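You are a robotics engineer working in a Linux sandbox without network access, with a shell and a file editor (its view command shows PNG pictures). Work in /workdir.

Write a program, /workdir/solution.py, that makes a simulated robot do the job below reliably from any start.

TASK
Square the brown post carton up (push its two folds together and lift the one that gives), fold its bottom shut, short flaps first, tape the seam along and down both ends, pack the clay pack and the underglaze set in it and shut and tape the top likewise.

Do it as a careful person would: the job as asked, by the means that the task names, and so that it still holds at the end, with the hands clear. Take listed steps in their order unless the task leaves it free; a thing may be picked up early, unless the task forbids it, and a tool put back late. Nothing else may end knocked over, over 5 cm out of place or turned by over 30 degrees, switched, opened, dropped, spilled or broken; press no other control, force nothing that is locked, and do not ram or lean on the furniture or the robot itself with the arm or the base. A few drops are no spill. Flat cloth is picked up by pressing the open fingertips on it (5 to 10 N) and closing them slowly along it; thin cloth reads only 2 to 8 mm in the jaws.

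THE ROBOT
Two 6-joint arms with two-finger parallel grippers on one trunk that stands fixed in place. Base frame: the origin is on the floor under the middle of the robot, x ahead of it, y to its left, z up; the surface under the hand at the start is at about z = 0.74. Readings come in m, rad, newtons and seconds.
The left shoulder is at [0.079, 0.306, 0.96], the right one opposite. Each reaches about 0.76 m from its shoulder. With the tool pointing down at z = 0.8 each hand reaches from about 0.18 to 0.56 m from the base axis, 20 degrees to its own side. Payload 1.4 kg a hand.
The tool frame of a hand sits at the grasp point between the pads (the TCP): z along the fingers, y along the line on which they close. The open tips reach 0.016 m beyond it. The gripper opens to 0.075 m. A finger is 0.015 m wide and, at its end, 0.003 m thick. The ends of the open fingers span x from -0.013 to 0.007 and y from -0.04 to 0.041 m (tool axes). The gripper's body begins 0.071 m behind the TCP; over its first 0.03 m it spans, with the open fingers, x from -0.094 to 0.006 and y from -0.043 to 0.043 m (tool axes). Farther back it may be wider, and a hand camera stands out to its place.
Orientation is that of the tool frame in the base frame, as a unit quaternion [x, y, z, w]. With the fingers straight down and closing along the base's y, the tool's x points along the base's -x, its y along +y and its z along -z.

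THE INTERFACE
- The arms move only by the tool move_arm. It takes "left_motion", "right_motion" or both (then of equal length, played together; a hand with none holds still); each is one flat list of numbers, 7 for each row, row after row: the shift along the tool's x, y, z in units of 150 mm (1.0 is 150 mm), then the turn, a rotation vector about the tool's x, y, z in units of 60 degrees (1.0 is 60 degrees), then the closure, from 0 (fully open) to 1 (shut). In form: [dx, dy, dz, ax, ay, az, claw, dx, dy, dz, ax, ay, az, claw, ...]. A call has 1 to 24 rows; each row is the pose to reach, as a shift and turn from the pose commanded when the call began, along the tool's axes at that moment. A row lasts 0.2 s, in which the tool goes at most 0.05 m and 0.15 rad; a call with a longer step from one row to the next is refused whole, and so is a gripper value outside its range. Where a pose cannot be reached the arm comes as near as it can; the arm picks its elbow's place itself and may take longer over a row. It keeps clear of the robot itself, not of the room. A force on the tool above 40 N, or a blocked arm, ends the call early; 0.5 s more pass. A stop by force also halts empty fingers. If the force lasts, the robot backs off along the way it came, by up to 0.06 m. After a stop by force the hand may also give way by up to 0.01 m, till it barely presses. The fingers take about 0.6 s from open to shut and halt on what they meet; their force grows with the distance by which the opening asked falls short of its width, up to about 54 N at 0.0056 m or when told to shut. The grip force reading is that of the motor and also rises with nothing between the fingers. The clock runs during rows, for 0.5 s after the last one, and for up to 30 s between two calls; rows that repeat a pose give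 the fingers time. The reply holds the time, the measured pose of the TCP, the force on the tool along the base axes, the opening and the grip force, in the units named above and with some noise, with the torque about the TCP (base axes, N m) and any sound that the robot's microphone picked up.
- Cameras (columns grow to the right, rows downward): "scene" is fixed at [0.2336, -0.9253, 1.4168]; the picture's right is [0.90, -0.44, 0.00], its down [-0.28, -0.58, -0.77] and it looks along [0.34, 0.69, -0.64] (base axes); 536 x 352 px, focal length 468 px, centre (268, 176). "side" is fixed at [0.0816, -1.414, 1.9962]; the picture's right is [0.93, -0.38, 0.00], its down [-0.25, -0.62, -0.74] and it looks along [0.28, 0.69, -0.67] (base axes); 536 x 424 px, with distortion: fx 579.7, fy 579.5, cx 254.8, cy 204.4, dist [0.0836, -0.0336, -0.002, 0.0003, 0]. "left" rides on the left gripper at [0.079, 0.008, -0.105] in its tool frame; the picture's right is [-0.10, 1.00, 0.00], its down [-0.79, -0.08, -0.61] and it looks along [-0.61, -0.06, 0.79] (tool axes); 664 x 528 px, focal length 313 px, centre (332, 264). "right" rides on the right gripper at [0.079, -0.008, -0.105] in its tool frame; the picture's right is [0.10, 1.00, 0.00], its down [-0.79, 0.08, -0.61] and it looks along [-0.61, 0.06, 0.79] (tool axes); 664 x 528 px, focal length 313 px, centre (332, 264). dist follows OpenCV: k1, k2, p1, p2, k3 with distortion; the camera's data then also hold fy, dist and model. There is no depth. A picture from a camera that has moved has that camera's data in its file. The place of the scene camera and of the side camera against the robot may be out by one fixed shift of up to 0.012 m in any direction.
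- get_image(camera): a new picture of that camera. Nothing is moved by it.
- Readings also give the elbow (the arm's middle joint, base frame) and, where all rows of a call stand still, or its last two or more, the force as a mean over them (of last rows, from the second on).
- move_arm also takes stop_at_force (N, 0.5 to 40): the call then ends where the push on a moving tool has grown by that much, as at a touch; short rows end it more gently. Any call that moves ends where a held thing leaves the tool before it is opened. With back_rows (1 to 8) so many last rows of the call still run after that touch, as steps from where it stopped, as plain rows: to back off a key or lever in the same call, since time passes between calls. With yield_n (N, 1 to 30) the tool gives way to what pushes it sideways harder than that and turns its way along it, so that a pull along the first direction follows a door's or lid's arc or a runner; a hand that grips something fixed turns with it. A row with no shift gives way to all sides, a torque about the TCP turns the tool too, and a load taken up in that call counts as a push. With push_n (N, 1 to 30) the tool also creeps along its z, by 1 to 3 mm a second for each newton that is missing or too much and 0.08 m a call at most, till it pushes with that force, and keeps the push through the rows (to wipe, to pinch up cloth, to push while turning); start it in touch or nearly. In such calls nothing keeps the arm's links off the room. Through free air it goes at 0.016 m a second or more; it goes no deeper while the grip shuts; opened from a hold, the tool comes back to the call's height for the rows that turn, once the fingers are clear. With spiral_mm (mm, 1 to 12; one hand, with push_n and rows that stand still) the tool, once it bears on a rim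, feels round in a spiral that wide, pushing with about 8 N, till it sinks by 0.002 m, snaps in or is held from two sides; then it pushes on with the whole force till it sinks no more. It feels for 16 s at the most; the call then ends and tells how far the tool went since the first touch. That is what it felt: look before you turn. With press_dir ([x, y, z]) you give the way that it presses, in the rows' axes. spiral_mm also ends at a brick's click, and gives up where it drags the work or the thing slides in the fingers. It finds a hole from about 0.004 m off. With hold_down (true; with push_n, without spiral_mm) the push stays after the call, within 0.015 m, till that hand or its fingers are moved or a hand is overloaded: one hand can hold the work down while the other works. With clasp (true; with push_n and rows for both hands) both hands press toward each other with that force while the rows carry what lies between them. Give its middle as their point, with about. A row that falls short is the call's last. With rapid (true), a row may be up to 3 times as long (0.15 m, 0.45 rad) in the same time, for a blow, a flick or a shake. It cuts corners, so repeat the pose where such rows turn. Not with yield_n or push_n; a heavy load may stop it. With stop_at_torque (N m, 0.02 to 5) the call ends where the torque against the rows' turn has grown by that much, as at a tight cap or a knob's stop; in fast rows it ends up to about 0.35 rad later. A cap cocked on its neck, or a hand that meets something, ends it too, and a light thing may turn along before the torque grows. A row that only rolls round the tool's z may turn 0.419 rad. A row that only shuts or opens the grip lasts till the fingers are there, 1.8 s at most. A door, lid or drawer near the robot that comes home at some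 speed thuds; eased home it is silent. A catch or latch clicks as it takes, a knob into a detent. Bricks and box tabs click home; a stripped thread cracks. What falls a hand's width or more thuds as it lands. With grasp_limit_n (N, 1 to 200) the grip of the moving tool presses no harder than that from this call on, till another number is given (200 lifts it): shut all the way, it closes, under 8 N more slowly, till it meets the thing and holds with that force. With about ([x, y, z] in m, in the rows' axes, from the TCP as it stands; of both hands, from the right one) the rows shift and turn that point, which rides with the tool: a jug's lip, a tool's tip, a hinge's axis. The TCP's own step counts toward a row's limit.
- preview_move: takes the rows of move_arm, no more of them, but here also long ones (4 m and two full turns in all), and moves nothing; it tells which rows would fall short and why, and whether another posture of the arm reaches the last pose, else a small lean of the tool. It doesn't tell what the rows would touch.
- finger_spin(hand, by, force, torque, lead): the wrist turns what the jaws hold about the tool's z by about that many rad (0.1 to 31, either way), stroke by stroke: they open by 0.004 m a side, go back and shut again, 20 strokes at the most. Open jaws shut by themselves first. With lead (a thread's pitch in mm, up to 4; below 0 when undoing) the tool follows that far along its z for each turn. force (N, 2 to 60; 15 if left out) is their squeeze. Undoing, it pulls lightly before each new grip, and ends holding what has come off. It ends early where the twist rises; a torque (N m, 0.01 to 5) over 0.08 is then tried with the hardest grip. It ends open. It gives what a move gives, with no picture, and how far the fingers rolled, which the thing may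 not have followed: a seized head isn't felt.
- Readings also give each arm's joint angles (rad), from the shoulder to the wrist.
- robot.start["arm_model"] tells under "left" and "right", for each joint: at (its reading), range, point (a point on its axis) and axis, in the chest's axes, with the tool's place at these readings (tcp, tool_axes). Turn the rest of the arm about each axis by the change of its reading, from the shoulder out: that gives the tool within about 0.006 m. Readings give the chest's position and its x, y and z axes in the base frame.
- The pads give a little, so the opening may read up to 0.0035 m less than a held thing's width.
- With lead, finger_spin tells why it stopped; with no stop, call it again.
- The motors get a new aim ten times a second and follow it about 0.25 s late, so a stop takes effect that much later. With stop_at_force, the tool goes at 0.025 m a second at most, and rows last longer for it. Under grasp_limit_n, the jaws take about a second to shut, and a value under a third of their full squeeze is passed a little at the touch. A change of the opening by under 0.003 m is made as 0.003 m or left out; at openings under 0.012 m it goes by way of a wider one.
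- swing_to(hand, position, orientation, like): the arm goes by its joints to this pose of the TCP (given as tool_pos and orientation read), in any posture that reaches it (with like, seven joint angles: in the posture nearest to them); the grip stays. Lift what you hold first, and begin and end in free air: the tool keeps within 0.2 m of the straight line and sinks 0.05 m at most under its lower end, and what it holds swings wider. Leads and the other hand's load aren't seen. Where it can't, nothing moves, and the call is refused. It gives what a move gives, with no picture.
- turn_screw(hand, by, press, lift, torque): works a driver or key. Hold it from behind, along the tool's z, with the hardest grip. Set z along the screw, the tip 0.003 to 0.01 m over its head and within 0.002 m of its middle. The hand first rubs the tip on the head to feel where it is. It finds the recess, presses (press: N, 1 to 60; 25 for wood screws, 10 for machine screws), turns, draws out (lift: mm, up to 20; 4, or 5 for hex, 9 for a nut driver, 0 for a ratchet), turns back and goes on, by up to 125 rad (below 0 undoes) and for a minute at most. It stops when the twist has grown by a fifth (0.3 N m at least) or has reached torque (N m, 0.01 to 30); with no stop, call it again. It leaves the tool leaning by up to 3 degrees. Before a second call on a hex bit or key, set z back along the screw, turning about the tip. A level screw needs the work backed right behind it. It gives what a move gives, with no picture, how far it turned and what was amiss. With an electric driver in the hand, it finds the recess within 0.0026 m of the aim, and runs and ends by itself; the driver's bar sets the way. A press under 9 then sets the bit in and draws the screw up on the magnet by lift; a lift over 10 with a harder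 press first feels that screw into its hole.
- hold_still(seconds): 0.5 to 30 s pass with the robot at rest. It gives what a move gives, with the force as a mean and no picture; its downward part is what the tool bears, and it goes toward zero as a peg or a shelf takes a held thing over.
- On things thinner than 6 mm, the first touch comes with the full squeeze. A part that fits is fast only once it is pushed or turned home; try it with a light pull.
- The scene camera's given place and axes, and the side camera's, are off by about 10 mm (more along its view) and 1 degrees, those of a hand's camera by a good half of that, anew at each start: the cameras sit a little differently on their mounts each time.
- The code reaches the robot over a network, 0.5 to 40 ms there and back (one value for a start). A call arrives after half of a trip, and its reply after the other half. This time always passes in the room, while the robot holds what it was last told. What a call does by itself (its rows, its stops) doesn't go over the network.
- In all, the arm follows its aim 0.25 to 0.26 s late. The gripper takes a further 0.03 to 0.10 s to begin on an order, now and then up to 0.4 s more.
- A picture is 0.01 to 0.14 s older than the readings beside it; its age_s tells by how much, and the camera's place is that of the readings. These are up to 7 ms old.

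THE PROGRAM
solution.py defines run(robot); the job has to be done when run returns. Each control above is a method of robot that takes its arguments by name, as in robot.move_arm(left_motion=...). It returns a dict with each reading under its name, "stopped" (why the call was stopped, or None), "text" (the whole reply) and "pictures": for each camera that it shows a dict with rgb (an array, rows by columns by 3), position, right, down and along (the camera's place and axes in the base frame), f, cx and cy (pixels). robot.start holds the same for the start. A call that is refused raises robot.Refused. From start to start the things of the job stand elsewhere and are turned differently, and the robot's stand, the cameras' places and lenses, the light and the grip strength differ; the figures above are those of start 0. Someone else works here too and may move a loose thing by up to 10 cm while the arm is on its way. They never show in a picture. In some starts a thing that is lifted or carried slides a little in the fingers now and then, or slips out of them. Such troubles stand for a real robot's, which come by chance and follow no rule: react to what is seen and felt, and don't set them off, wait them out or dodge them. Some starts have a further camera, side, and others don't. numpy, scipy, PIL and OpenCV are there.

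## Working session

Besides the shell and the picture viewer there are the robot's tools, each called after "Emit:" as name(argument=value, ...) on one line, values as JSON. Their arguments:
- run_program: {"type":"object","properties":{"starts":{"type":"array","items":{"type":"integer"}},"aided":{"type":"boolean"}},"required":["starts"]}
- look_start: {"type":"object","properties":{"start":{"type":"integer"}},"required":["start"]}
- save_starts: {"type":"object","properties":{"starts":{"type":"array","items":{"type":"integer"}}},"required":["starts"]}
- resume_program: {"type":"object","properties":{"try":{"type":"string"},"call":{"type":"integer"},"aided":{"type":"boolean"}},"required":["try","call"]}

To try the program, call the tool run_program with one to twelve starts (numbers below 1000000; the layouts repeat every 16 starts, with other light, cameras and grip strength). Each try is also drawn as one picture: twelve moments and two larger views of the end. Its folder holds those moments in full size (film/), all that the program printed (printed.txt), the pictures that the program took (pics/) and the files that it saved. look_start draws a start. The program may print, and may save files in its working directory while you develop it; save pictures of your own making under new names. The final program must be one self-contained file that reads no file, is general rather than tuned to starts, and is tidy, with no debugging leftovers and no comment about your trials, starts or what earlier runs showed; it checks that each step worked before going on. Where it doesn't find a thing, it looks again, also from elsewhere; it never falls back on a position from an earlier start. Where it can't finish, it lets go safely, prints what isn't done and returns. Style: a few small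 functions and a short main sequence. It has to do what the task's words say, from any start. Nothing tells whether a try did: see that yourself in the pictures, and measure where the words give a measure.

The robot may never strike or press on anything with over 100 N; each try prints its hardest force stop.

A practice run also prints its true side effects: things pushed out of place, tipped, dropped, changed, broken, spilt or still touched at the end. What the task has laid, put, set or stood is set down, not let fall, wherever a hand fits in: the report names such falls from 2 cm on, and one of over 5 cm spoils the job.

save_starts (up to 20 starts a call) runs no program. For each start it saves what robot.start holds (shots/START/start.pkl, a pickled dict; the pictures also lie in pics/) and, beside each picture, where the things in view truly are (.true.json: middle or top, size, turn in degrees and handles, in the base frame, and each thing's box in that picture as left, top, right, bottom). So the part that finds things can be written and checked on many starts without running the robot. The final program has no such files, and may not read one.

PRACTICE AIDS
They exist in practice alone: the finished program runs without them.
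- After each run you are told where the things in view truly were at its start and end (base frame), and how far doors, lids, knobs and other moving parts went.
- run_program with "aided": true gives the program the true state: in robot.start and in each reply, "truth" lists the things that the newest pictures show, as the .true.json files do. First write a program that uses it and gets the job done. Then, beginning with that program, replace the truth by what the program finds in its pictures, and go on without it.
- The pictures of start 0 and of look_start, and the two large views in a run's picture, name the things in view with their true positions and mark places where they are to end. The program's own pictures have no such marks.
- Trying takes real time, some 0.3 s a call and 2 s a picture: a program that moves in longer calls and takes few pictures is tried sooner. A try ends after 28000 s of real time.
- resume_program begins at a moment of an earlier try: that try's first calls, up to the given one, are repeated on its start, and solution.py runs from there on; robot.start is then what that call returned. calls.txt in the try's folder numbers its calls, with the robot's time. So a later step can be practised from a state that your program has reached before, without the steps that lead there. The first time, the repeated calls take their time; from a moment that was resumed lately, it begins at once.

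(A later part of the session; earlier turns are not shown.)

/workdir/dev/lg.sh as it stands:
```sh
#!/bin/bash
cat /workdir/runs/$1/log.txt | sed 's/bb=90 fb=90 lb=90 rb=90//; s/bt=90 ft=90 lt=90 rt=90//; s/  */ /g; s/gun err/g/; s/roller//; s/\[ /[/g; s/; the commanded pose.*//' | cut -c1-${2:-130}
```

Emit:
run_program(starts=[32,33,36,38,39,40])

```text
start 32: the program ran to its end; ended at 1157 s after 700 calls; force stops 1, the hardest at 40 N; side effects: none; picture: runs/098_start32/film.png
truly, at the start (base frame, m): brown post carton middle [0.484, -0.213, 0.742], turned -57.0 degrees; clay pack middle [0.518, 0.013, 0.757], turned 63.0 degrees; brown post carton inside top [0.446, -0.237, 0.818], turned -57.0 degrees; underglaze set middle [0.677, -0.013, 0.758], turned 25.0 degrees; brown post carton left bottom flap middle [0.394, -0.23, 0.748], turned to 0.0 degrees (shut 90.0, open 0.0); brown post carton front bottom flap middle [0.409, -0.261, 0.742], turned to 0.0 degrees (shut 90.0, open 0.0); brown post carton left wall middle [0.465, -0.183, 0.748], turned to 2.0 degrees (shut 90.0, open 0.0); brown post carton back bottom flap middle [0.491, -0.387, 0.751], turned to 0.0 degrees (shut 90.0, open 0.0); brown post carton left top flap middle [0.536, -0.137, 0.748], turned to 0.0 degrees (shut 90.0, open 0.0); brown post carton front top flap middle [0.558, -0.164, 0.742], turned to 0.0 degrees (shut 90.0, open 0.0); brown post carton right bottom flap middle [0.514, -0.414, 0.744], turned to -0.0 degrees (shut 90.0, open 0.0); brown post carton back wall middle [0.566, -0.339, 0.751], turned to 178.0 degrees (shut 90.0, open 0.0); brown post carton back top flap middle [0.64, -0.29, 0.751], turned to 0.0 degrees (shut 90.0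, open 0.0)
truly, at the end (base frame, m): brown post carton middle [0.375, -0.024, 0.792], turned 93.0 degrees; clay pack middle [0.425, -0.034, 0.764], turned -87.0 degrees; brown post carton inside top [0.452, -0.019, 0.748], turned 93.0 degrees; underglaze set middle [0.493, 0.199, 0.762], turned -94.0 degrees; brown post carton left top flap middle [0.458, -0.131, 0.877], turned to 0.0 degrees (shut 90.0, open 0.0); brown post carton front top flap middle [0.374, -0.024, 0.881], turned to -1.1 degrees (shut 90.0, open 0.0); brown post carton right top flap middle [0.445, 0.092, 0.877], turned to 0.7 degrees (shut 90.0, open 0.0); brown post carton back top flap middle [0.528, -0.015, 0.881], turned to 0.3 degrees (shut 90.0, open 0.0); brown post carton left wall middle [0.458, -0.131, 0.792], turned to 90.0 degrees (shut 90.0, open 0.0); brown post carton right wall middle [0.445, 0.092, 0.792], turned to 90.0 degrees (shut 90.0, open 0.0); brown post carton left bottom flap middle [0.456, -0.093, 0.746], turned to 89.8 degrees (shut 90.0, open 0.0); brown post carton front bottom flap middle [0.413, -0.021, 0.742], turned to 90.1 degrees (shut 90.0, open 0.0); brown post carton right bottom flap middle [0.447, 0.054, 0.746], turned to 89.8 degrees (shut 90.0, open 0.0); brown post carton back wall middle [0.528, -0.015, 0.792], turned to 90.0 degrees (shut 90.0, open 0.0); brown post carton back bottom flap middle [0.49, -0.017, 0.742], turned to 90.0 degrees (shut 90.0, open 0.0)
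truly, parts that move: brown post carton left bottom flap turns from 90 (shut) to 0 (open) degrees: 0 at the start, 0 to 141.7 on the way, 89.8 at the end; brown post carton front bottom flap turns from 90 (shut) to 0 (open) degrees: 0 at the start, -0.1 to 90.3 on the way, 90.1 at the end; brown post carton left wall turns from 90 (shut) to 0 (open) degrees: 2 at the start, 2 to 133.8 on the way, 90 at the end; brown post carton back bottom flap turns from 90 (shut) to 0 (open) degrees: 0 at the start, -10 to 90.3 on the way, 90 at the end; brown post carton left top flap turns from 90 (shut) to 0 (open) degrees: 0 at the start, 0 to 0 on the way, 0 at the end; brown post carton front top flap turns from 90 (shut) to 0 (open) degrees: 0 at the start, -3.2 to 7.2 on the way, -1.1 at the end; brown post carton right bottom flap turns from 90 (shut) to 0 (open) degrees: -0 at the start, -0 to 146.8 on the way, 89.8 at the end; brown post carton back wall turns from 90 (shut) to 0 (open) degrees: 178 at the start, 46.2 to 178 on the way, 90 at the end
moving the underglaze set aside: stopped in row 6 (left hand): the force on the tool passed its limit at 40 N (the readings are from after the stop); 
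moving the underglaze set aside: the underglaze set is not in the fingers
packing the underglaze set: the underglaze set is not in the fingers
packing the underglaze set: the fingers did not get round the underglaze set
packing the underglaze set: the fingers did not get round the underglaze set
packing the underglaze set: the underglaze set is not in the fingers
FAILED fill packing the underglaze set did not work
END 700 1156

start 33: the program ran to its end; ended at 1320 s after 827 calls; force stops 0; side effects: none; picture: runs/098_start33/film.png
truly, at the start (base frame, m): brown post carton middle [0.477, -0.072, 0.742], turned -81.0 degrees; clay pack middle [0.678, 0.081, 0.757], turned 160.0 degrees; brown post carton inside top [0.433, -0.078, 0.818], turned -81.0 degrees; underglaze set middle [0.514, 0.229, 0.758], turned -112.0 degrees; brown post carton front bottom flap middle [0.389, -0.085, 0.742], turned to 0.0 degrees (shut 90.0, open 0.0); brown post carton left bottom flap middle [0.388, -0.05, 0.748], turned to 0.0 degrees (shut 90.0, open 0.0); brown post carton back bottom flap middle [0.411, -0.233, 0.751], turned to 0.0 degrees (shut 90.0, open 0.0); brown post carton left wall middle [0.472, -0.037, 0.748], turned to 2.0 degrees (shut 90.0, open 0.0); brown post carton back wall middle [0.499, -0.22, 0.751], turned to 178.0 degrees (shut 90.0, open 0.0); brown post carton left top flap middle [0.556, -0.025, 0.748], turned to 0.0 degrees (shut 90.0, open 0.0); brown post carton front top flap middle [0.565, -0.059, 0.742], turned to 0.0 degrees (shut 90.0, open 0.0); brown post carton back top flap middle [0.587, -0.207, 0.751], turned to 0.0 degrees (shut 90.0, open 0.0)
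truly, at the end (base frame, m): brown post carton middle [0.528, -0.021, 0.792], turned -95.0 degrees; clay pack middle [0.489, -0.005, 0.764], turned -94.0 degrees; brown post carton inside top [0.452, -0.014, 0.748], turned -95.0 degrees; brown post carton right top flap middle [0.445, -0.087, 0.839], turned to 90.0 degrees (shut 90.0, open 0.0); brown post carton left top flap middle [0.458, 0.059, 0.839], turned to 90.0 degrees (shut 90.0, open 0.0); brown post carton back top flap middle [0.413, -0.011, 0.843], turned to 90.3 degrees (shut 90.0, open 0.0); brown post carton right wall middle [0.442, -0.125, 0.792], turned to 89.7 degrees (shut 90.0, open 0.0); brown post carton front top flap middle [0.49, -0.017, 0.843], turned to 90.3 degrees (shut 90.0, open 0.0); brown post carton left wall middle [0.461, 0.097, 0.792], turned to 89.7 degrees (shut 90.0, open 0.0); brown post carton back wall middle [0.375, -0.008, 0.792], turned to 90.3 degrees (shut 90.0, open 0.0); brown post carton left bottom flap middle [0.458, 0.059, 0.745], turned to 89.7 degrees (shut 90.0, open 0.0); brown post carton back bottom flap middle [0.413, -0.011, 0.742], turned to 90.0 degrees (shut 90.0, open 0.0); brown post carton front bottom flap middle [0.49, -0.017, 0.742], turned to 90.0 degrees (shut 90.0, open 0.0)
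truly, parts that move: brown post carton front bottom flap turns from 90 (shut) to 0 (open) degrees: 0 at the start, -0.2 to 90.3 on the way, 90 at the end; brown post carton left bottom flap turns from 90 (shut) to 0 (open) degrees: 0 at the start, -0.3 to 144 on the way, 89.7 at the end; brown post carton back bottom flap turns from 90 (shut) to 0 (open) degrees: 0 at the start, -10.7 to 90.3 on the way, 90 at the end; brown post carton left wall turns from 90 (shut) to 0 (open) degrees: 2 at the start, 2 to 133.1 on the way, 89.7 at the end; brown post carton back wall turns from 90 (shut) to 0 (open) degrees: 178 at the start, 46.9 to 178 on the way, 90.3 at the end; brown post carton left top flap turns from 90 (shut) to 0 (open) degrees: 0 at the start, 0 to 136.3 on the way, 90 at the end; brown post carton front top flap turns from 90 (shut) to 0 (open) degrees: 0 at the start, -2.2 to 90.3 on the way, 90.3 at the end; brown post carton back top flap turns from 90 (shut) to 0 (open) degrees: 0 at the start, -8.4 to 90.3 on the way, 90.3 at the end
moving the clay pack aside: the clay pack is no longer where it was
END 827 1320

start 36: the program ran to its end; ended at 1290 s after 784 calls; force stops 0; side effects: none; picture: runs/098_start36/film.png
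truly, at the start (base frame, m): brown post carton middle [0.503, -0.067, 0.742], turned -91.0 degrees; clay pack middle [0.441, 0.291, 0.757], turned -136.0 degrees; brown post carton inside top [0.459, -0.066, 0.818], turned -91.0 degrees; underglaze set middle [0.432, 0.163, 0.758], turned 16.0 degrees; red tape gun middle [0.511, -0.511, 0.769], turned 27.0 degrees; brown post carton right bottom flap middle [0.414, -0.25, 0.744], turned to -0.0 degrees (shut 90.0, open 0.0); brown post carton back bottom flap middle [0.411, -0.215, 0.751], turned to 0.0 degrees (shut 90.0, open 0.0); brown post carton right wall middle [0.499, -0.252, 0.744], turned to 2.0 degrees (shut 90.0, open 0.0); brown post carton back wall middle [0.5, -0.217, 0.751], turned to 178.0 degrees (shut 90.0, open 0.0); brown post carton right top flap middle [0.584, -0.254, 0.744], turned to -0.0 degrees (shut 90.0, open 0.0); brown post carton back top flap middle [0.589, -0.219, 0.751], turned to 0.0 degrees (shut 90.0, open 0.0); fine brushes class drawer middle [0.434, -0.892, 0.789], slid to 0.0 (shut 0.0, open 0.176)
truly, at the end (base frame, m): brown post carton middle [0.522, -0.023, 0.792], turned -98.0 degrees; clay pack middle [0.486, -0.004, 0.763], turned -97.0 degrees; brown post carton inside top [0.446, -0.013, 0.748], turned -98.0 degrees; underglaze set middle [0.418, 0.004, 0.765], turned 81.0 degrees; brown post carton right top flap middle [0.436, -0.086, 0.839], turned to 90.0 degrees (shut 90.0, open 0.0); brown post carton back top flap middle [0.407, -0.008, 0.843], turned to 90.3 degrees (shut 90.0, open 0.0); brown post carton left top flap middle [0.456, 0.06, 0.839], turned to 90.0 degrees (shut 90.0, open 0.0); brown post carton right wall middle [0.431, -0.124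, 0.792], turned to 89.8 degrees (shut 90.0, open 0.0); brown post carton front top flap middle [0.484, -0.018, 0.843], turned to 90.3 degrees (shut 90.0, open 0.0); brown post carton back wall middle [0.37, -0.003, 0.792], turned to 90.2 degrees (shut 90.0, open 0.0); brown post carton left wall middle [0.461, 0.098, 0.792], turned to 89.8 degrees (shut 90.0, open 0.0); brown post carton left bottom flap middle [0.456, 0.06, 0.745], turned to 89.7 degrees (shut 90.0, open 0.0); brown post carton back bottom flap middle [0.407, -0.008, 0.742], turned to 90.0 degrees (shut 90.0, open 0.0)
truly, parts that move: brown post carton right bottom flap turns from 90 (shut) to 0 (open) degrees: -0 at the start, -0 to 146.2 on the way, 89.7 at the end; brown post carton back bottom flap turns from 90 (shut) to 0 (open) degrees: 0 at the start, -11.3 to 90.3 on the way, 90 at the end; brown post carton right wall turns from 90 (shut) to 0 (open) degrees: 2 at the start, 2 to 132.6 on the way, 89.8 at the end; brown post carton back wall turns from 90 (shut) to 0 (open) degrees: 178 at the start, 47.4 to 178 on the way, 90.2 at the end; brown post carton right top flap turns from 90 (shut) to 0 (open) degrees: -0 at the start, -0 to 142.6 on the way, 90 at the end; brown post carton back top flap turns from 90 (shut) to 0 (open) degrees: 0 at the start, -8.2 to 90.3 on the way, 90.3 at the end; fine brushes class drawer slides from 0 (shut) to 176 (open) mm: 0 at the start, 0 to 0 on the way, 0 at the end; brown post carton front bottom flap turns from 90 (shut) to 0 (open) degrees: 0 at the start, -1.9 to 90.3 on the way, 90 at the end
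taping: something is in the way of the tape gun
END 784 1290

start 38: the program ran to its end; ended at 1166 s after 716 calls; force stops 0; side effects: none; picture: runs/098_start38/film.png
truly, at the start (base frame, m): brown post carton middle [0.502, -0.086, 0.742], turned -76.0 degrees; clay pack middle [0.5, 0.28, 0.757], turned -119.0 degrees; brown post carton inside top [0.458, -0.097, 0.818], turned -76.0 degrees; underglaze set middle [0.577, 0.129, 0.758], turned 162.0 degrees; brown post carton left bottom flap middle [0.411, -0.073, 0.748], turned to 0.0 degrees (shut 90.0, open 0.0); brown post carton front bottom flap middle [0.415, -0.108, 0.742], turned to 0.0 degrees (shut 90.0, open 0.0); brown post carton back bottom flap middle [0.452, -0.254, 0.751], turned to 0.0 degrees (shut 90.0, open 0.0); brown post carton left wall middle [0.493, -0.052, 0.748], turned to 2.0 degrees (shut 90.0, open 0.0); brown post carton right bottom flap middle [0.464, -0.287, 0.744], turned to -0.0 degrees (shut 90.0, open 0.0); brown post carton back wall middle [0.538, -0.232, 0.751], turned to 178.0 degrees (shut 90.0, open 0.0); brown post carton right wall middle [0.547, -0.266, 0.744], turned to 2.0 degrees (shut 90.0, open 0.0); brown post carton left top flap middle [0.575, -0.032, 0.748], turned to 0.0 degrees (shut 90.0, open 0.0); brown post carton front top flap middle [0.588, -0.065, 0.742], turned to 0.0 degrees (shut 90.0, open 0.0); brown post carton back top flap middle [0.624, -0.21, 0.751], turned to 0.0 degrees (shut 90.0, open 0.0); brown post carton right top flap middle [0.629, -0.245, 0.744], turned to -0.0 degrees (shut 90.0, open 0.0)
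truly, at the end (base frame, m): brown post carton middle [0.525, -0.024, 0.792], turned -98.0 degrees; clay pack middle [0.487, -0.006, 0.764], turned -98.0 degrees; brown post carton inside top [0.449, -0.013, 0.748], turned -98.0 degrees; underglaze set middle [0.423, 0.003, 0.765], turned -99.0 degrees; brown post carton right top flap middle [0.438, -0.086, 0.839], turned to 90.0 degrees (shut 90.0, open 0.0); brown post carton left top flap middle [0.46, 0.059, 0.839], turned to 90.0 degrees (shut 90.0, open 0.0); brown post carton back top flap middle [0.411, -0.008, 0.843], turned to 90.3 degrees (shut 90.0, open 0.0); brown post carton right wall middle [0.433, -0.124, 0.792], turned to 89.7 degrees (shut 90.0, open 0.0); brown post carton left wall middle [0.465, 0.097, 0.792], turned to 89.7 degrees (shut 90.0, open 0.0); brown post carton front top flap middle [0.487, -0.019, 0.843], turned to 90.3 degrees (shut 90.0, open 0.0); brown post carton back wall middle [0.373, -0.003, 0.792], turned to 90.3 degrees (shut 90.0, open 0.0); brown post carton right bottom flap middle [0.438, -0.086, 0.745], turned to 89.7 degrees (shut 90.0, open 0.0); brown post carton left bottom flap middle [0.46, 0.059, 0.745], turned to 89.7 degrees (shut 90.0, open 0.0); brown post carton back bottom flap middle [0.411, -0.008, 0.742], turned to 90.0 degrees (shut 90.0, open 0.0); brown post carton front bottom flap middle [0.487, -0.019, 0.742], turned to 90.0 degrees (shut 90.0, open 0.0)
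truly, parts that move: brown post carton left bottom flap turns from 90 (shut) to 0 (open) degrees: 0 at the start, -0.1 to 142.9 on the way, 89.7 at the end; brown post carton front bottom flap turns from 90 (shut) to 0 (open) degrees: 0 at the start, -1.7 to 90.3 on the way, 90 at the end; brown post carton back bottom flap turns from 90 (shut) to 0 (open) degrees: 0 at the start, -9.7 to 90.3 on the way, 90 at the end; brown post carton left wall turns from 90 (shut) to 0 (open) degrees: 2 at the start, 2 to 133.4 on the way, 89.7 at the end; brown post carton right bottom flap turns from 90 (shut) to 0 (open) degrees: -0 at the start, -0 to 144.8 on the way, 89.7 at the end; brown post carton back wall turns from 90 (shut) to 0 (open) degrees: 178 at the start, 46.6 to 178 on the way, 90.3 at the end; brown post carton right wall turns from 90 (shut) to 0 (open) degrees: 2 at the start, 2 to 133.4 on the way, 89.7 at the end; brown post carton left top flap turns from 90 (shut) to 0 (open) degrees: 0 at the start, 0 to 136.3 on the way, 90 at the end
END 716 1166

start 39: the program ran to its end; ended at 1229 s after 765 calls; force stops 0; side effects: none; picture: runs/098_start39/film.png
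truly, at the start (base frame, m): brown post carton middle [0.432, -0.096, 0.742], turned -58.0 degrees; clay pack middle [0.42, 0.115, 0.757], turned 57.0 degrees; brown post carton inside top [0.394, -0.119, 0.818], turned -58.0 degrees; underglaze set middle [0.615, 0.062, 0.758], turned 113.0 degrees; brown post carton left bottom flap middle [0.341, -0.11, 0.748], turned to 0.0 degrees (shut 90.0, open 0.0); brown post carton front bottom flap middle [0.356, -0.142, 0.742], turned to 0.0 degrees (shut 90.0, open 0.0); brown post carton left wall middle [0.414, -0.066, 0.748], turned to 2.0 degrees (shut 90.0, open 0.0); brown post carton back bottom flap middle [0.435, -0.27, 0.751], turned to 0.0 degrees (shut 90.0, open 0.0); brown post carton right bottom flap middle [0.457, -0.298, 0.744], turned to -0.0 degrees (shut 90.0, open 0.0); brown post carton back wall middle [0.511, -0.223, 0.751], turned to 178.0 degrees (shut 90.0, open 0.0); brown post carton left top flap middle [0.486, -0.021, 0.748], turned to 0.0 degrees (shut 90.0, open 0.0); brown post carton front top flap middle [0.508, -0.049, 0.742], turned to 0.0 degrees (shut 90.0, open 0.0); brown post carton right wall middle [0.529, -0.253, 0.744], turned to 2.0 degrees (shut 90.0, open 0.0); brown post carton back top flap middle [0.586, -0.177, 0.751], turned to 0.0 degrees (shut 90.0, open 0.0); brown post carton right top flap middle [0.601, -0.209, 0.744], turned to -0.0 degrees (shut 90.0, open 0.0)
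truly, at the end (base frame, m): brown post carton middle [0.529, -0.019, 0.792], turned -95.0 degrees; clay pack middle [0.491, -0.004, 0.763], turned 87.0 degrees; brown post carton inside top [0.453, -0.013, 0.748], turned -95.0 degrees; underglaze set middle [0.427, 0.006, 0.765], turned -95.0 degrees; brown post carton right top flap middle [0.445, -0.088, 0.839], turned to 90.0 degrees (shut 90.0, open 0.0); brown post carton back top flap middle [0.414, -0.014, 0.843], turned to 90.3 degrees (shut 90.0, open 0.0); brown post carton left top flap middle [0.46, 0.058, 0.839], turned to 90.0 degrees (shut 90.0, open 0.0); brown post carton right wall middle [0.443, -0.127, 0.792], turned to 88.2 degrees (shut 90.0, open 0.0); brown post carton front top flap middle [0.491, -0.016, 0.843], turned to 90.3 degrees (shut 90.0, open 0.0); brown post carton left wall middle [0.462, 0.096, 0.792], turned to 88.2 degrees (shut 90.0, open 0.0); brown post carton back wall middle [0.376, -0.011, 0.792], turned to 91.8 degrees (shut 90.0, open 0.0); brown post carton right bottom flap middle [0.445, -0.088, 0.745], turned to 89.7 degrees (shut 90.0, open 0.0); brown post carton left bottom flap middle [0.46, 0.058, 0.745], turned to 89.7 degrees (shut 90.0, open 0.0); brown post carton back bottom flap middle [0.414, -0.014, 0.742], turned to 90.0 degrees (shut 90.0, open 0.0); brown post carton front bottom flap middle [0.491, -0.016, 0.742], turned to 90.0 degrees (shut 90.0, open 0.0)
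truly, parts that move: brown post carton left bottom flap turns from 90 (shut) to 0 (open) degrees: 0 at the start, -0.1 to 142.5 on the way, 89.7 at the end; brown post carton front bottom flap turns from 90 (shut) to 0 (open) degrees: 0 at the start, -1.7 to 90.3 on the way, 90 at the end; brown post carton left wall turns from 90 (shut) to 0 (open) degrees: 2 at the start, 2 to 132.6 on the way, 88.2 at the end; brown post carton back bottom flap turns from 90 (shut) to 0 (open) degrees: 0 at the start, -9.9 to 90.3 on the way, 90 at the end; brown post carton right bottom flap turns from 90 (shut) to 0 (open) degrees: -0 at the start, -0 to 145.1 on the way, 89.7 at the end; brown post carton back wall turns from 90 (shut) to 0 (open) degrees: 178 at the start, 47.4 to 178 on the way, 91.8 at the end; brown post carton left top flap turns from 90 (shut) to 0 (open) degrees: 0 at the start, 0 to 136.3 on the way, 90 at the end; brown post carton front top flap turns from 90 (shut) to 0 (open) degrees: 0 at the start, -2.3 to 90.3 on the way, 90.3 at the end
END 765 1229

start 40: the program ran to its end; ended at 1160 s after 719 calls; force stops 0; side effects: none; picture: runs/098_start40/film.png
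truly, at the start (base frame, m): clay pack middle [0.524, 0.088, 0.757], turned -119.0 degrees; brown post carton inside top [0.439, -0.174, 0.818], turned -101.0 degrees; underglaze set middle [0.494, -0.014, 0.758], turned 177.0 degrees; brown post carton back bottom flap middle [0.367, -0.313, 0.751], turned to 0.0 degrees (shut 90.0, open 0.0); brown post carton right bottom flap middle [0.364, -0.348, 0.744], turned to -0.0 degrees (shut 90.0, open 0.0); brown post carton front bottom flap middle [0.396, -0.166, 0.742], turned to 0.0 degrees (shut 90.0, open 0.0); brown post carton left bottom flap middle [0.406, -0.132, 0.748], turned to 0.0 degrees (shut 90.0, open 0.0); brown post carton back wall middle [0.454, -0.33, 0.751], turned to 178.0 degrees (shut 90.0, open 0.0); brown post carton right wall middle [0.447, -0.365, 0.744], turned to 2.0 degrees (shut 90.0, open 0.0); brown post carton left wall middle [0.489, -0.149, 0.748], turned to 2.0 degrees (shut 90.0, open 0.0); brown post carton back top flap middle [0.541, -0.347, 0.751], turned to 0.0 degrees (shut 90.0, open 0.0); brown post carton right top flap middle [0.53, -0.381, 0.744], turned to -0.0 degrees (shut 90.0, open 0.0); brown post carton front top flap middle [0.57, -0.2, 0.742], turned to 0.0 degrees (shut 90.0, open 0.0); brown post carton left top flap middle [0.573, -0.165, 0.748], turned to 0.0 degrees (shut 90.0, open 0.0)
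truly, at the end (base frame, m): brown post carton middle [0.528, -0.024, 0.792], turned -95.0 degrees; clay pack middle [0.489, -0.01, 0.764], turned -96.0 degrees; brown post carton inside top [0.451, -0.017, 0.748], turned -95.0 degrees; underglaze set middle [0.423, -0.003, 0.765], turned -98.0 degrees; brown post carton right top flap middle [0.445, -0.09, 0.839], turned to 90.0 degrees (shut 90.0, open 0.0); brown post carton back top flap middle [0.413, -0.014, 0.843], turned to 90.3 degrees (shut 90.0, open 0.0); brown post carton left top flap middle [0.458, 0.056, 0.839], turned to 90.0 degrees (shut 90.0, open 0.0); brown post carton right wall middle [0.441, -0.128, 0.792], turned to 90.0 degrees (shut 90.0, open 0.0); brown post carton front top flap middle [0.49, -0.02, 0.843], turned to 90.3 degrees (shut 90.0, open 0.0); brown post carton back wall middle [0.375, -0.01, 0.792], turned to 90.0 degrees (shut 90.0, open 0.0); brown post carton left wall middle [0.461, 0.094, 0.792], turned to 90.0 degrees (shut 90.0, open 0.0); brown post carton right bottom flap middle [0.445, -0.09, 0.745], turned to 89.7 degrees (shut 90.0, open 0.0); brown post carton back bottom flap middle [0.413, -0.014, 0.742], turned to 90.0 degrees (shut 90.0, open 0.0); brown post carton left bottom flap middle [0.458, 0.056, 0.745], turned to 89.7 degrees (shut 90.0, open 0.0); brown post carton front bottom flap middle [0.49, -0.02, 0.742], turned to 90.0 degrees (shut 90.0, open 0.0)
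truly, parts that move: brown post carton back bottom flap turns from 90 (shut) to 0 (open) degrees: 0 at the start, -9.2 to 90.3 on the way, 90 at the end; brown post carton right bottom flap turns from 90 (shut) to 0 (open) degrees: -0 at the start, -0 to 147 on the way, 89.7 at the end; brown post carton front bottom flap turns from 90 (shut) to 0 (open) degrees: 0 at the start, -0.1 to 90.3 on the way, 90 at the end; brown post carton left bottom flap turns from 90 (shut) to 0 (open) degrees: 0 at the start, -0.2 to 144 on the way, 89.7 at the end; brown post carton back wall turns from 90 (shut) to 0 (open) degrees: 178 at the start, 46.2 to 178 on the way, 90 at the end; brown post carton right wall turns from 90 (shut) to 0 (open) degrees: 2 at the start, 2 to 133.8 on the way, 90 at the end; brown post carton left wall turns from 90 (shut) to 0 (open) degrees: 2 at the start, 2 to 133.8 on the way, 90 at the end; brown post carton back top flap turns from 90 (shut) to 0 (open) degrees: 0 at the start, -8.9 to 90.3 on the way, 90.3 at the end
END 719 1160
```

```bash
cd /workdir; ls; ls runs | tail -20; wc -l src/p*.py; dev/lg.sh 098_start32 200 | head -150
```

```text
dev
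pics
runs
shots
solution.py
src
start0
tab.py
v
086_start3
086_start30
086_start9
087_start9
088_start9
089_start9
090_start9
091_start9
092_start3
093_start3
094_start3
095_start3
096_start3
097_start3
098_start32
098_start33
098_start36
098_start38
098_start39
098_start40
  328 src/p1_core.py
  136 src/p2_cal.py
  297 src/p3_vision.py
   94 src/p4_find.py
  139 src/p5_hands.py
   91 src/p6_square.py
  163 src/p7_fold.py
  160 src/p8_tape.py
   73 src/p9_pack.py
 1481 total
found 24 carton [488. -214. 78.] y -58.0 up [0. 0. 1.] true None None None
found 24 tape gun [535. -614. 29.] y 9.0 up [0. 0. 1.] true None None None
found 24 clay pack [518. 13. 17.] y -118.0 up [0. 0. 1.] true None None None
found 24 underglaze set [691. -6. 18.] y -155.0 up [0. 0. 1.] true None None None
CK get_bearings 36 t 39
> park 36
> steer 36
fit 53 clay p 0 f0.63 s0.30 [519 14 17] y-118 
fit 56 clay p 0 f0.55 s0.26 [519 14 17] y-118 
fit 59 clay p 0 f0.55 s0.27 [519 14 17] y-118 
found 6 clay pack [437. 62. 17.] y 63.0 up [0. 0. 1.] true None None None
> park 59
fit 63 clay p 1 f0.99 s0.70 [437 63 14] y63 
fit 84 clay p 1 f0.83 s0.73 [404 202 17] y-89 
> park 84
> steer 84
LEAN ('left', 85) (25.7, 0.9, [0.69, -0.01, 0.13], [25.0, 100.0, -32.0, 81.0, 90.0, 0.0])
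LEAN ('left', 86) (24.3, 0.9, [0.69, -0.01, 0.08], [25.0, 102.0, -28.0, 73.0, 90.0, 0.0])
LEAN ('left', 87) (24.2, 0.9, [0.69, -0.01, 0.06], [25.0, 104.0, -26.0, 71.0, 90.0, 0.0])
LEAN ('left', 88) (24.2, 0.9, [0.69, -0.01, 0.06], [25.0, 104.0, -26.0, 71.0, 90.0, 0.0])
LEAN ('left', 89) (24.2, 0.9, [0.69, -0.01, 0.06], [25.0, 104.0, -26.0, 71.0, 90.0, 0.0])
LEAN ('left', 90) (24.2, 0.9, [0.69, -0.01, 0.06], [25.0, 104.0, -26.0, 71.0, 90.0, 0.0])
LEAN ('left', 91) (24.2, 0.9, [0.69, -0.01, 0.04], [25.0, 105.0, -25.0, 69.0, 90.0, 0.0])
LEAN ('left', 92) (24.2, 0.9, [0.69, -0.01, 0.05], [25.0, 104.0, -26.0, 70.0, 90.0, 0.0])
LEAN ('left', 93) (20.0, 0.7, [0.68, -0.0, 0.05], [25.0, 101.0, -19.0, 66.0, 90.0, 0.0])
LEAN ('left', 94) (12.5, 0.4, [0.65, 0.01, 0.05], [25.0, 94.0, -5.0, 60.0, 90.0, 0.0])
fit 101 underg 1 f0.96 s0.76 [682 -14 18] y-156 
> park 101
> steer 101
LEAN ('left', 102) (24.0, 0.8, [0.68, -0.01, 0.13], [26.0, 98.0, -29.0, 79.0, 90.0, 0.0])
LEAN ('left', 103) (22.5, 0.8, [0.68, -0.01, 0.08], [26.0, 101.0, -24.0, 72.0, 90.0, 0.0])
LEAN ('left', 104) (22.3, 0.8, [0.68, -0.01, 0.06], [26.0, 102.0, -23.0, 69.0, 90.0, 0.0])
LEAN ('left', 105) (22.3, 0.8, [0.68, -0.01, 0.06], [26.0, 102.0, -23.0, 69.0, 90.0, 0.0])
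LEAN ('left', 106) (22.3, 0.8, [0.68, -0.01, 0.06], [26.0, 102.0, -23.0, 69.0, 90.0, 0.0])
LEAN ('left', 107) (22.3, 0.8, [0.68, -0.01, 0.06], [26.0, 102.0, -23.0, 69.0, 90.0, 0.0])
LEAN ('left', 108) (22.3, 0.8, [0.68, -0.01, 0.04], [26.0, 103.0, -22.0, 67.0, 90.0, 0.0])
LEAN ('left', 109) (22.3, 0.8, [0.68, -0.01, 0.05], [26.0, 103.0, -23.0, 68.0, 90.0, 0.0])
LEAN ('left', 110) (18.3, 0.6, [0.67, -0.01, 0.05], [26.0, 99.0, -16.0, 65.0, 90.0, 0.0])
LEAN ('left', 111) (11.0, 0.3, [0.64, 0.0, 0.05], [26.0, 92.0, -2.0, 58.0, 90.0, 0.0])
NOTE 112 stopped in row 6 (left hand): the force on the tool passed its limit at 40 N (the readings are from after the stop)
moving the underglaze set aside: stopped in row 6 (left hand): the force on the tool passed its limit at 40 N (the readings are from after the stop)
fit 121 underg 1 f0.92 s0.50 [659 13 18] y-152 
> park 121
> steer 121
LEAN ('left', 122) (15.9, 0.5, [0.66, 0.01, 0.13], [25.0, 90.0, -14.0, 72.0, 90.0, 0.0])
LEAN ('left', 123) (13.9, 0.4, [0.66, 0.01, 0.08], [25.0, 92.0, -9.0, 64.0, 90.0, 0.0])
LEAN ('left', 124) (13.5, 0.4, [0.66, 0.01, 0.06], [25.0, 94.0, -7.0, 61.0, 90.0, 0.0])
LEAN ('left', 125) (13.5, 0.4, [0.66, 0.01, 0.06], [25.0, 94.0, -7.0, 61.0, 90.0, 0.0])
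LEAN ('left', 126) (13.5, 0.4, [0.66, 0.01, 0.06], [25.0, 94.0, -7.0, 61.0, 90.0, 0.0])
LEAN ('left', 127) (13.5, 0.4, [0.66, 0.01, 0.06], [25.0, 94.0, -7.0, 61.0, 90.0, 0.0])
LEAN ('left', 128) (13.3, 0.4, [0.66, 0.01, 0.04], [25.0, 95.0, -7.0, 59.0, 90.0, 0.0])
LEAN ('left', 129) (13.4, 0.4, [0.66, 0.01, 0.05], [25.0, 95.0, -7.0, 60.0, 90.0, 0.0])
LEAN ('left', 130) (9.9, 0.3, [0.65, 0.02, 0.05], [25.0, 91.0, -0.0, 57.0, 90.0, 0.0])
fit 138 underg 0 f0.70 s0.32 [659 13 18] y-152 
fit 141 underg 0 f0.69 s0.37 [659 13 18] y-152 
fit 144 underg 1 f0.72 s0.42 [607 64 18] y-154 
> park 144
fit 148 underg 1 f0.92 s0.50 [596 59 10] y-150 
moving the underglaze set aside: the underglaze set is not in the fingers
found 6 underglaze set [576. 47. 22.] y 31.0 up [0. 0. 1.] true None None None
> park 171
fit 175 underg 1 f0.99 s0.84 [576 49 22] y31 
fit 194 underg 1 f0.88 s0.62 [505 201 22] y-86 
fit 196 carton 1 f0.94 s0.64 [487 -213 78] y-57 [2 0 0 0 0 0 0 0 0]
 true 
> steer 196
fit 214 carton 1 f0.94 s0.54 [501 -46 78] y-88 [2 0 0 0 0 0 0 0 0]
 true 
CK make_room 214 t 352
> lift_fold 214
fit 250 carton 1 f0.97 s0.57 [508 -29 78] y-86 [90 0 0 0 0 0 0 0 0]
 true 
CK square_up 250 t 420
> lift_by_flap 250
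> pinch 250
pinch 0.0026 L [281 198 312] F[1 0 1] R [412 -43 172] F[0 0 1]
fit 266 carton 1 f0.97 s0.63 [457 -80 127] y-90 [89 0 0 0 0 0 0 0 0]
 true 
fit 266 carton 0 f0.84 s0.24 [508 -29 78] y-86 [90 0 0 0 0 0 0 0 0]
 true 
CK bottom_up 266 t 447
> fold_short 266
fit 276 carton 1 f0.98 s0.60 [455 -79 127] y-87 [88 0 90 0 87 0 0 0 0]
 true 
> fold_long 276
> pinch 276
pinch 0.0026 L [280 168 311] F[1 -1 0] R [537 -160 225] F[-3 1 0]
fit 312 carton 1 f0.97 s0.60 [459 -64 127] y-90 [89 51 90 47 87 0 0 0 0]
 true 
CK shut_flaps 312 t 560
> tape_half 312
fit 314 tape g 1 f0.86 s0.61 [533 -617 29] y9 
> shift_gun 314
fit 318 tape g 1 f0.96 s0.71 [536 -615 28] y9 
fit 342 tape g 1 f0.88 s0.65 [493 -481 29] y47 
> hold_seam 342
held L [459 4 180] F[0 0 13] R [280 -501 310] F[1 -1 1]
fit 357 tape g 1 f0.98 s0.67 [493 -481 29] y46 
  [127 -1 -64] [-2 -2 -6] [459 5 180]
  [118 0 -61] [-2 -4 -7] [455 -3 181]
  [113 1 -38] [0 -5 -7] [455 -3 180]
  [113 2 -21] [0 -5 -5] [455 -2 181]
  [112 2 -16] [-1 -5 -6] [456 -4 180]
  [95 2 14] [-2 -1 -7] [459 3 180]
  [95 -4 8] [0 0 1] [457 3 180]
  [-20 -1 7] [-2 -2 -1] [460 3 180]
NOTE 382 heard: snap
  [-3 9 129] [-1 0 -6] [459 4 180]
fit 401 carton 1 f0.96 s0.57 [458 -57 127] y-89 [89 90 90 90 90 0 0 0 0]
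 true 
CK strip0 401 t 690
> steer 401
fit 418 carton 1 f0.97 s0.49 [455 -56 127] y-0 [89 90 90 90 90 0 0 0 0]
 true 
> steer 418
fit 432 carton 1 f0.97 s0.56 [453 -57 127] y85 [89 90 90 90 90 0 0 0 0]
 true 
> tape_half 432
fit 434 tape g 1 f0.90 s0.65 [489 -480 29] y48 
> hold_seam 434
held L [460 14 181] F[2 -1 15] R [280 -500 309] F[0 1 0]
fit 448 tape g 1 f0.97 s0.67 [488 -479 29] y47 
  [128 -3 -65] [-2 -1 -5] [460 14 180]
  [118 -2 -62] [-2 -6 -6] [456 7 181]
  [117 0 -38] [-3 -6 -5] [457 4 182]
  [117 2 -23] [0 -6 -7] [456 5 181]
  [115 5 -14] [-2 -4 -6] [456 6 181]
  [95 5 16] [-2 -2 -6] [459 12 180]
  [95 -4 6] [0 -1 0] [459 12 181]
  [-21 -2 6] [-1 -5 -2] [459 12 181]
NOTE 470 heard: snap
  [-4 17 138] [0 2 -2] [460 14 180]
fit 489 carton 1 f0.96 s0.56 [453 -55 127] y85 [89 90 90 90 90 0 0 0 0]
 true 
CK strip0_489 489 t 827
CK tape_seam 489 t 827
> clasp_over 489
fit 504 carton 1 f0.96 s0.59 [522 -61 78] y90 [90 90 90 90 90 0 0 0 0]
 true 
fit 504 carton 0 f0.92 s0.32 [453 -55 127] y85 [89 90 90 90 90 0 0 0 0]
 true 
> lift_by_flap 504
> pinch 504
pinch 0.0026 L [281 190 311] F[0 0 1] R [429 -67 175] F[0 1 0]
fit 522 carton 1 f0.96 s0.66 [458 -21 54] y93 [89 90 90 90 90 0 0 0 0]
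 true 
fit 522 carton 0 f0.94 s0.32 [522 -61 78] y90 [90 90 90 90 90 0 0 0 0]
 true 
CK turn_over 522 t 879
fit 524 clay p 1 f0.86 s0.75 [403 201 17] y-89 
```

```bash
cd /workdir; dev/lg.sh 098_start32 200 | tail -n +151 | head -80; cat src/p5_hands.py
```

```text
> stow 524
fit 528 clay p 1 f0.98 s0.83 [404 200 17] y-90 
fit 555 carton 1 f0.96 s0.65 [453 -20 54] y93 [89 90 90 90 90 0 0 0 0]
 true 
> inside 555
inside True
fit 559 underg 1 f0.94 s0.62 [504 202 22] y-87 
> stow 559
fit 563 underg 1 f0.99 s0.84 [501 203 25] y-90 
packing the underglaze set: the underglaze set is not in the fingers
fit 577 carton 1 f0.96 s0.67 [451 -20 54] y93 [89 90 90 90 90 0 0 0 0]
 true 
> inside 577
inside False
found 3 underglaze set [596. 170. 18.] y 89.0 up [0. 0. 1.] true None None None
> stow 587
> park 587
> steer 587
fit 604 carton 1 f0.96 s0.67 [453 -22 54] y93 [89 90 90 90 90 0 0 0 0]
 true 
> inside 604
inside False
fit 610 underg 0 f0.54 s0.40 [596 170 18] y89 
fit 612 underg 0 f0.52 s0.16 [596 170 18] y89 
fit 614 underg 0 f0.55 s0.18 [596 170 18] y89 
found 3 underglaze set [495. 199. 22.] y 87.0 up [0. 0. 1.] true None None None
> stow 614
fit 619 underg 1 f0.97 s0.87 [496 200 22] y86 
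SHORT left 624 [-6. 22. -33.] F [-2. 1. 11.] [10. 48. 76. 54. 92. 95.] [-0.1 3.6 2.3 -2.6 5.6 1. ]
packing the underglaze set: the fingers did not get round the underglaze set
fit 632 carton 1 f0.96 s0.63 [452 -20 54] y93 [89 90 90 90 90 0 0 0 0]
 true 
> inside 632
inside False
found 3 underglaze set [496. 199. 22.] y 88.0 up [0. 0. 1.] true None None None
> stow 642
fit 647 underg 1 f0.97 s0.84 [496 201 22] y86 
SHORT left 652 [-8. 19. -34.] F [-2. 0. 10.] [10. 48. 76. 54. 92. 94.] [-0.1 3.7 2.3 -2.2 5.8 1.5]
packing the underglaze set: the fingers did not get round the underglaze set
fit 660 carton 1 f0.96 s0.67 [451 -19 54] y93 [89 90 90 90 90 0 0 0 0]
 true 
> inside 660
inside False
found 3 underglaze set [504. 196. 18.] y 86.0 up [0. 0. 1.] true None None None
> stow 670
fit 674 underg 1 f0.80 s0.55 [492 200 28] y87 
packing the underglaze set: the underglaze set is not in the fingers
fit 689 carton 1 f0.96 s0.66 [452 -19 54] y93 [89 90 90 90 90 0 0 0 0]
 true 
> inside 689
inside False
found 3 underglaze set [494. 198. 22.] y 88.0 up [0. 0. 1.] true None None None
FAILED fill packing the underglaze set did not work
END 700 1156


# ---------------------------------------------------------------- handling

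def poke(arm, p, pitch=rad(58)):
    """The tool pose with the fingertips at p, pointing down and away from the shoulder."""
    out = unit((p - arm.base[:3, 3]) * [1, 1, 0])
    return tip(p, np.cos(pitch) * out - np.sin(pitch) * Z, -Z)


def raised(T, height):
    return moved(T, max(height - put(T, TIPS)[2], 0) * Z)


def travel(bot, goals, height):
    """Take the hands up to a height, across, and down to their poses."""
    bot.move({arm: [raised(arm.T, height)] for arm in goals})
    bot.swing({arm: arm.reach(raised(T, height)) for arm, T in goals.items()})
    bot.move({arm: [T] for arm, T in goals.items()})


def lift_off(bot, arms, height=0.12):
    bot.move({arm: [moved(arm.T, height * Z)] for arm in arms})


def touch_down(bot, goals):
    """Lower the fingertips till they rest on what lies at their poses; give the poses where they do."""
    bot.settle({arm: moved(T, 0.008 * Z) for arm, T in goals.items()}, step=0.02)
    bot.move({arm: [moved(T, -0.007 * Z)] for arm, T in goals.items()}, step=0.005)
    return {arm: moved(T, (put(arm.T, TIPS) - put(T, TIPS)) * Z) for arm, T in goals.items()}


def steer(bot, start, end, points, press):
    """Press fingertips on points of a thing and slide it over the table from one frame to another."""
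    def poses(part):
        return {arm: poke(arm, put(blend(start, end, part), np.array(p))) for arm, p in points.items()}

    for arm in points:
        arm.claw = 1.0
    travel(bot, {arm: moved(T, 0.03 * Z) for arm, T in poses(0).items()}, max(p[2] for p in points.values()) + 0.1)
    touch_down(bot, poses(0))
    bot.move({arm: [T] for arm, T in poses(0).items()}, {arm: -press * Z for arm in points})
    for part in np.linspace(0.25, 1, 4):
        ways = {arm: [poses(part - 0.125)[arm], T] for arm, T in poses(part).items()}
        pulls = {arm: press * (0.4 * unit(put(b, TIPS) - put(a, TIPS)) - Z) for arm, (a, b) in ways.items()}
        bot.move(ways, pulls, step=0.012)
    lift_off(bot, points)


def clearance(bot, T, other):
    """How far the open hand stays from another pack, and from the furniture beside the table."""
    fingers = np.array([[x, y, 0] for x in (-0.015, 0.007) for y in (-0.043, 0.043)])
    bulk = np.array([[0.1, 0, -0.105], *([x, y, -0.075] for x in (-0.1, 0.01) for y in (-0.1, 0.1))])
    beside = (put(T, bulk) - [bot.front + 0.23, bot.left_edge - 0.01, 0.11]) * [-1, -1, 1]
    return min((abs(put(inv(other.T) @ T, fingers)) - other.size / 2)[:, :2].max(1).min(), beside.max(1).min())


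def best_grasp(arm, pack, grasps):
    """The grasp that is in reach, upright and clear of other things."""
    other = next(p for p in arm.bot.packs if p is not pack)
    return max(grasps, key=lambda G: min(arm.margin(pack.T @ G), 0.05) * 4 - 0.3 * (1 + G[2, 2])
               - abs(put(G, TIPS)[0]) + 15 * min(clearance(arm.bot, pack.T @ G, other), 0.008))


def pick(arm, thing, grasp):
    """Take a thing off the table."""
    bot, arm.claw, before = arm.bot, 0.0, thing.T
    travel(bot, {arm: moved(thing.T @ grasp, 0.1 * Z)}, 0.24)
    thing.sure = False
    if not thing.fit([View(arm)], [0.02, 0.02, 0.006, 0, 0, 0.3]) or not near(before, thing.T, 0.025, rad(15)):
        raise Trouble(f"the {thing.name} is no longer where it was")
    thing.T = thing.rested(thing.T)
    T = thing.T @ grasp
    bot.settle({arm: moved(T, 0.045 * Z)})
    bot.settle({arm: T}, step=0.015)
    if arm.short_of(T) > 0.008:
        raise Trouble(f"the fingers did not get round the {thing.name}")
    arm.grip(1.0, thing.squeeze)
    thing.width = arm.width
    if abs(thing.width - abs(grasp[:3, 1]) @ thing.size) > 0.007:
        arm.grip(0.0)
        raise Trouble(f"the {thing.name} is not in the fingers")
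    arm.holds, thing.hand = thing, grasp @ screw(between(T, arm.T) * [1, 0, 1, 0, 1, 0])
    arm.load = thing.weight, inv(thing.hand)[:3, 3]
    arm.move(moved(arm.T, 0.05 * Z), step=0.02)


def set_down(arm, place, claw=0.0):
    """Lower the held thing to a pose and let go of it."""
    bot, thing = arm.bot, arm.holds
    T = place @ thing.hand
    bot.settle({arm: moved(T, 0.02 * Z)}, step=0.02)
    if arm.short_of(moved(T, 0.02 * Z)) > 0.012:
        raise Trouble(f"something is in the way of the {thing.name}")
    arm.load = 0.0, TIPS
    arm.move(moved(T, -0.004 * Z), step=0.006)
    arm.move(arm.T)
    arm.grip(claw)
    arm.holds, thing.T, thing.sure = None, place, True
    arm.move(moved(arm.T, -0.08 * place[:3, :3] @ unit(thing.hand[:3, 2] * [0, 1, 1])), step=0.015)


def carry(arm, place, height, claw=0.0):
    """Take the held thing to a place on the table."""
    travel(arm.bot, {arm: moved(place @ arm.holds.hand, 0.05 * Z)}, height)
    set_down(arm, place, claw)
    lift_off(arm.bot, [arm])


def withdraw(bot):
    """Get both hands up and free, whatever they were doing; what they hold goes back to its place."""
    for arm in bot.arms[::-1]:
        with suppress(Trouble):
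            if arm.holds:
                arm.grip(1.0, arm.holds.squeeze)
            if arm.holds and arm.width > arm.holds.width - 0.006:
                arm.move(raised(moved(arm.T, 0.15 * Z), 0.27), step=0.025)
                carry(arm, arm.holds.T, 0.24)
        arm.holds, arm.load = None, (0.0, TIPS)
        with suppress(Trouble):
            arm.grip(min(arm.claw, 0.7))
        with suppress(Trouble):
            back = arm.T @ pose(-0.04 * Z)
            arm.move(raised(back, 0.1), raised(back, 0.29), step=0.025)


def until(bot, done, act, check, what, tries=4):
    """Act and check till it is done."""
    for _ in range(tries):
        if done():
            return
        try:
            act()
        except Trouble as trouble:
            print(f"{what}: {trouble}")
            withdraw(bot)
        check()
    if not done():
        raise Trouble(f"{what} did not work")
```

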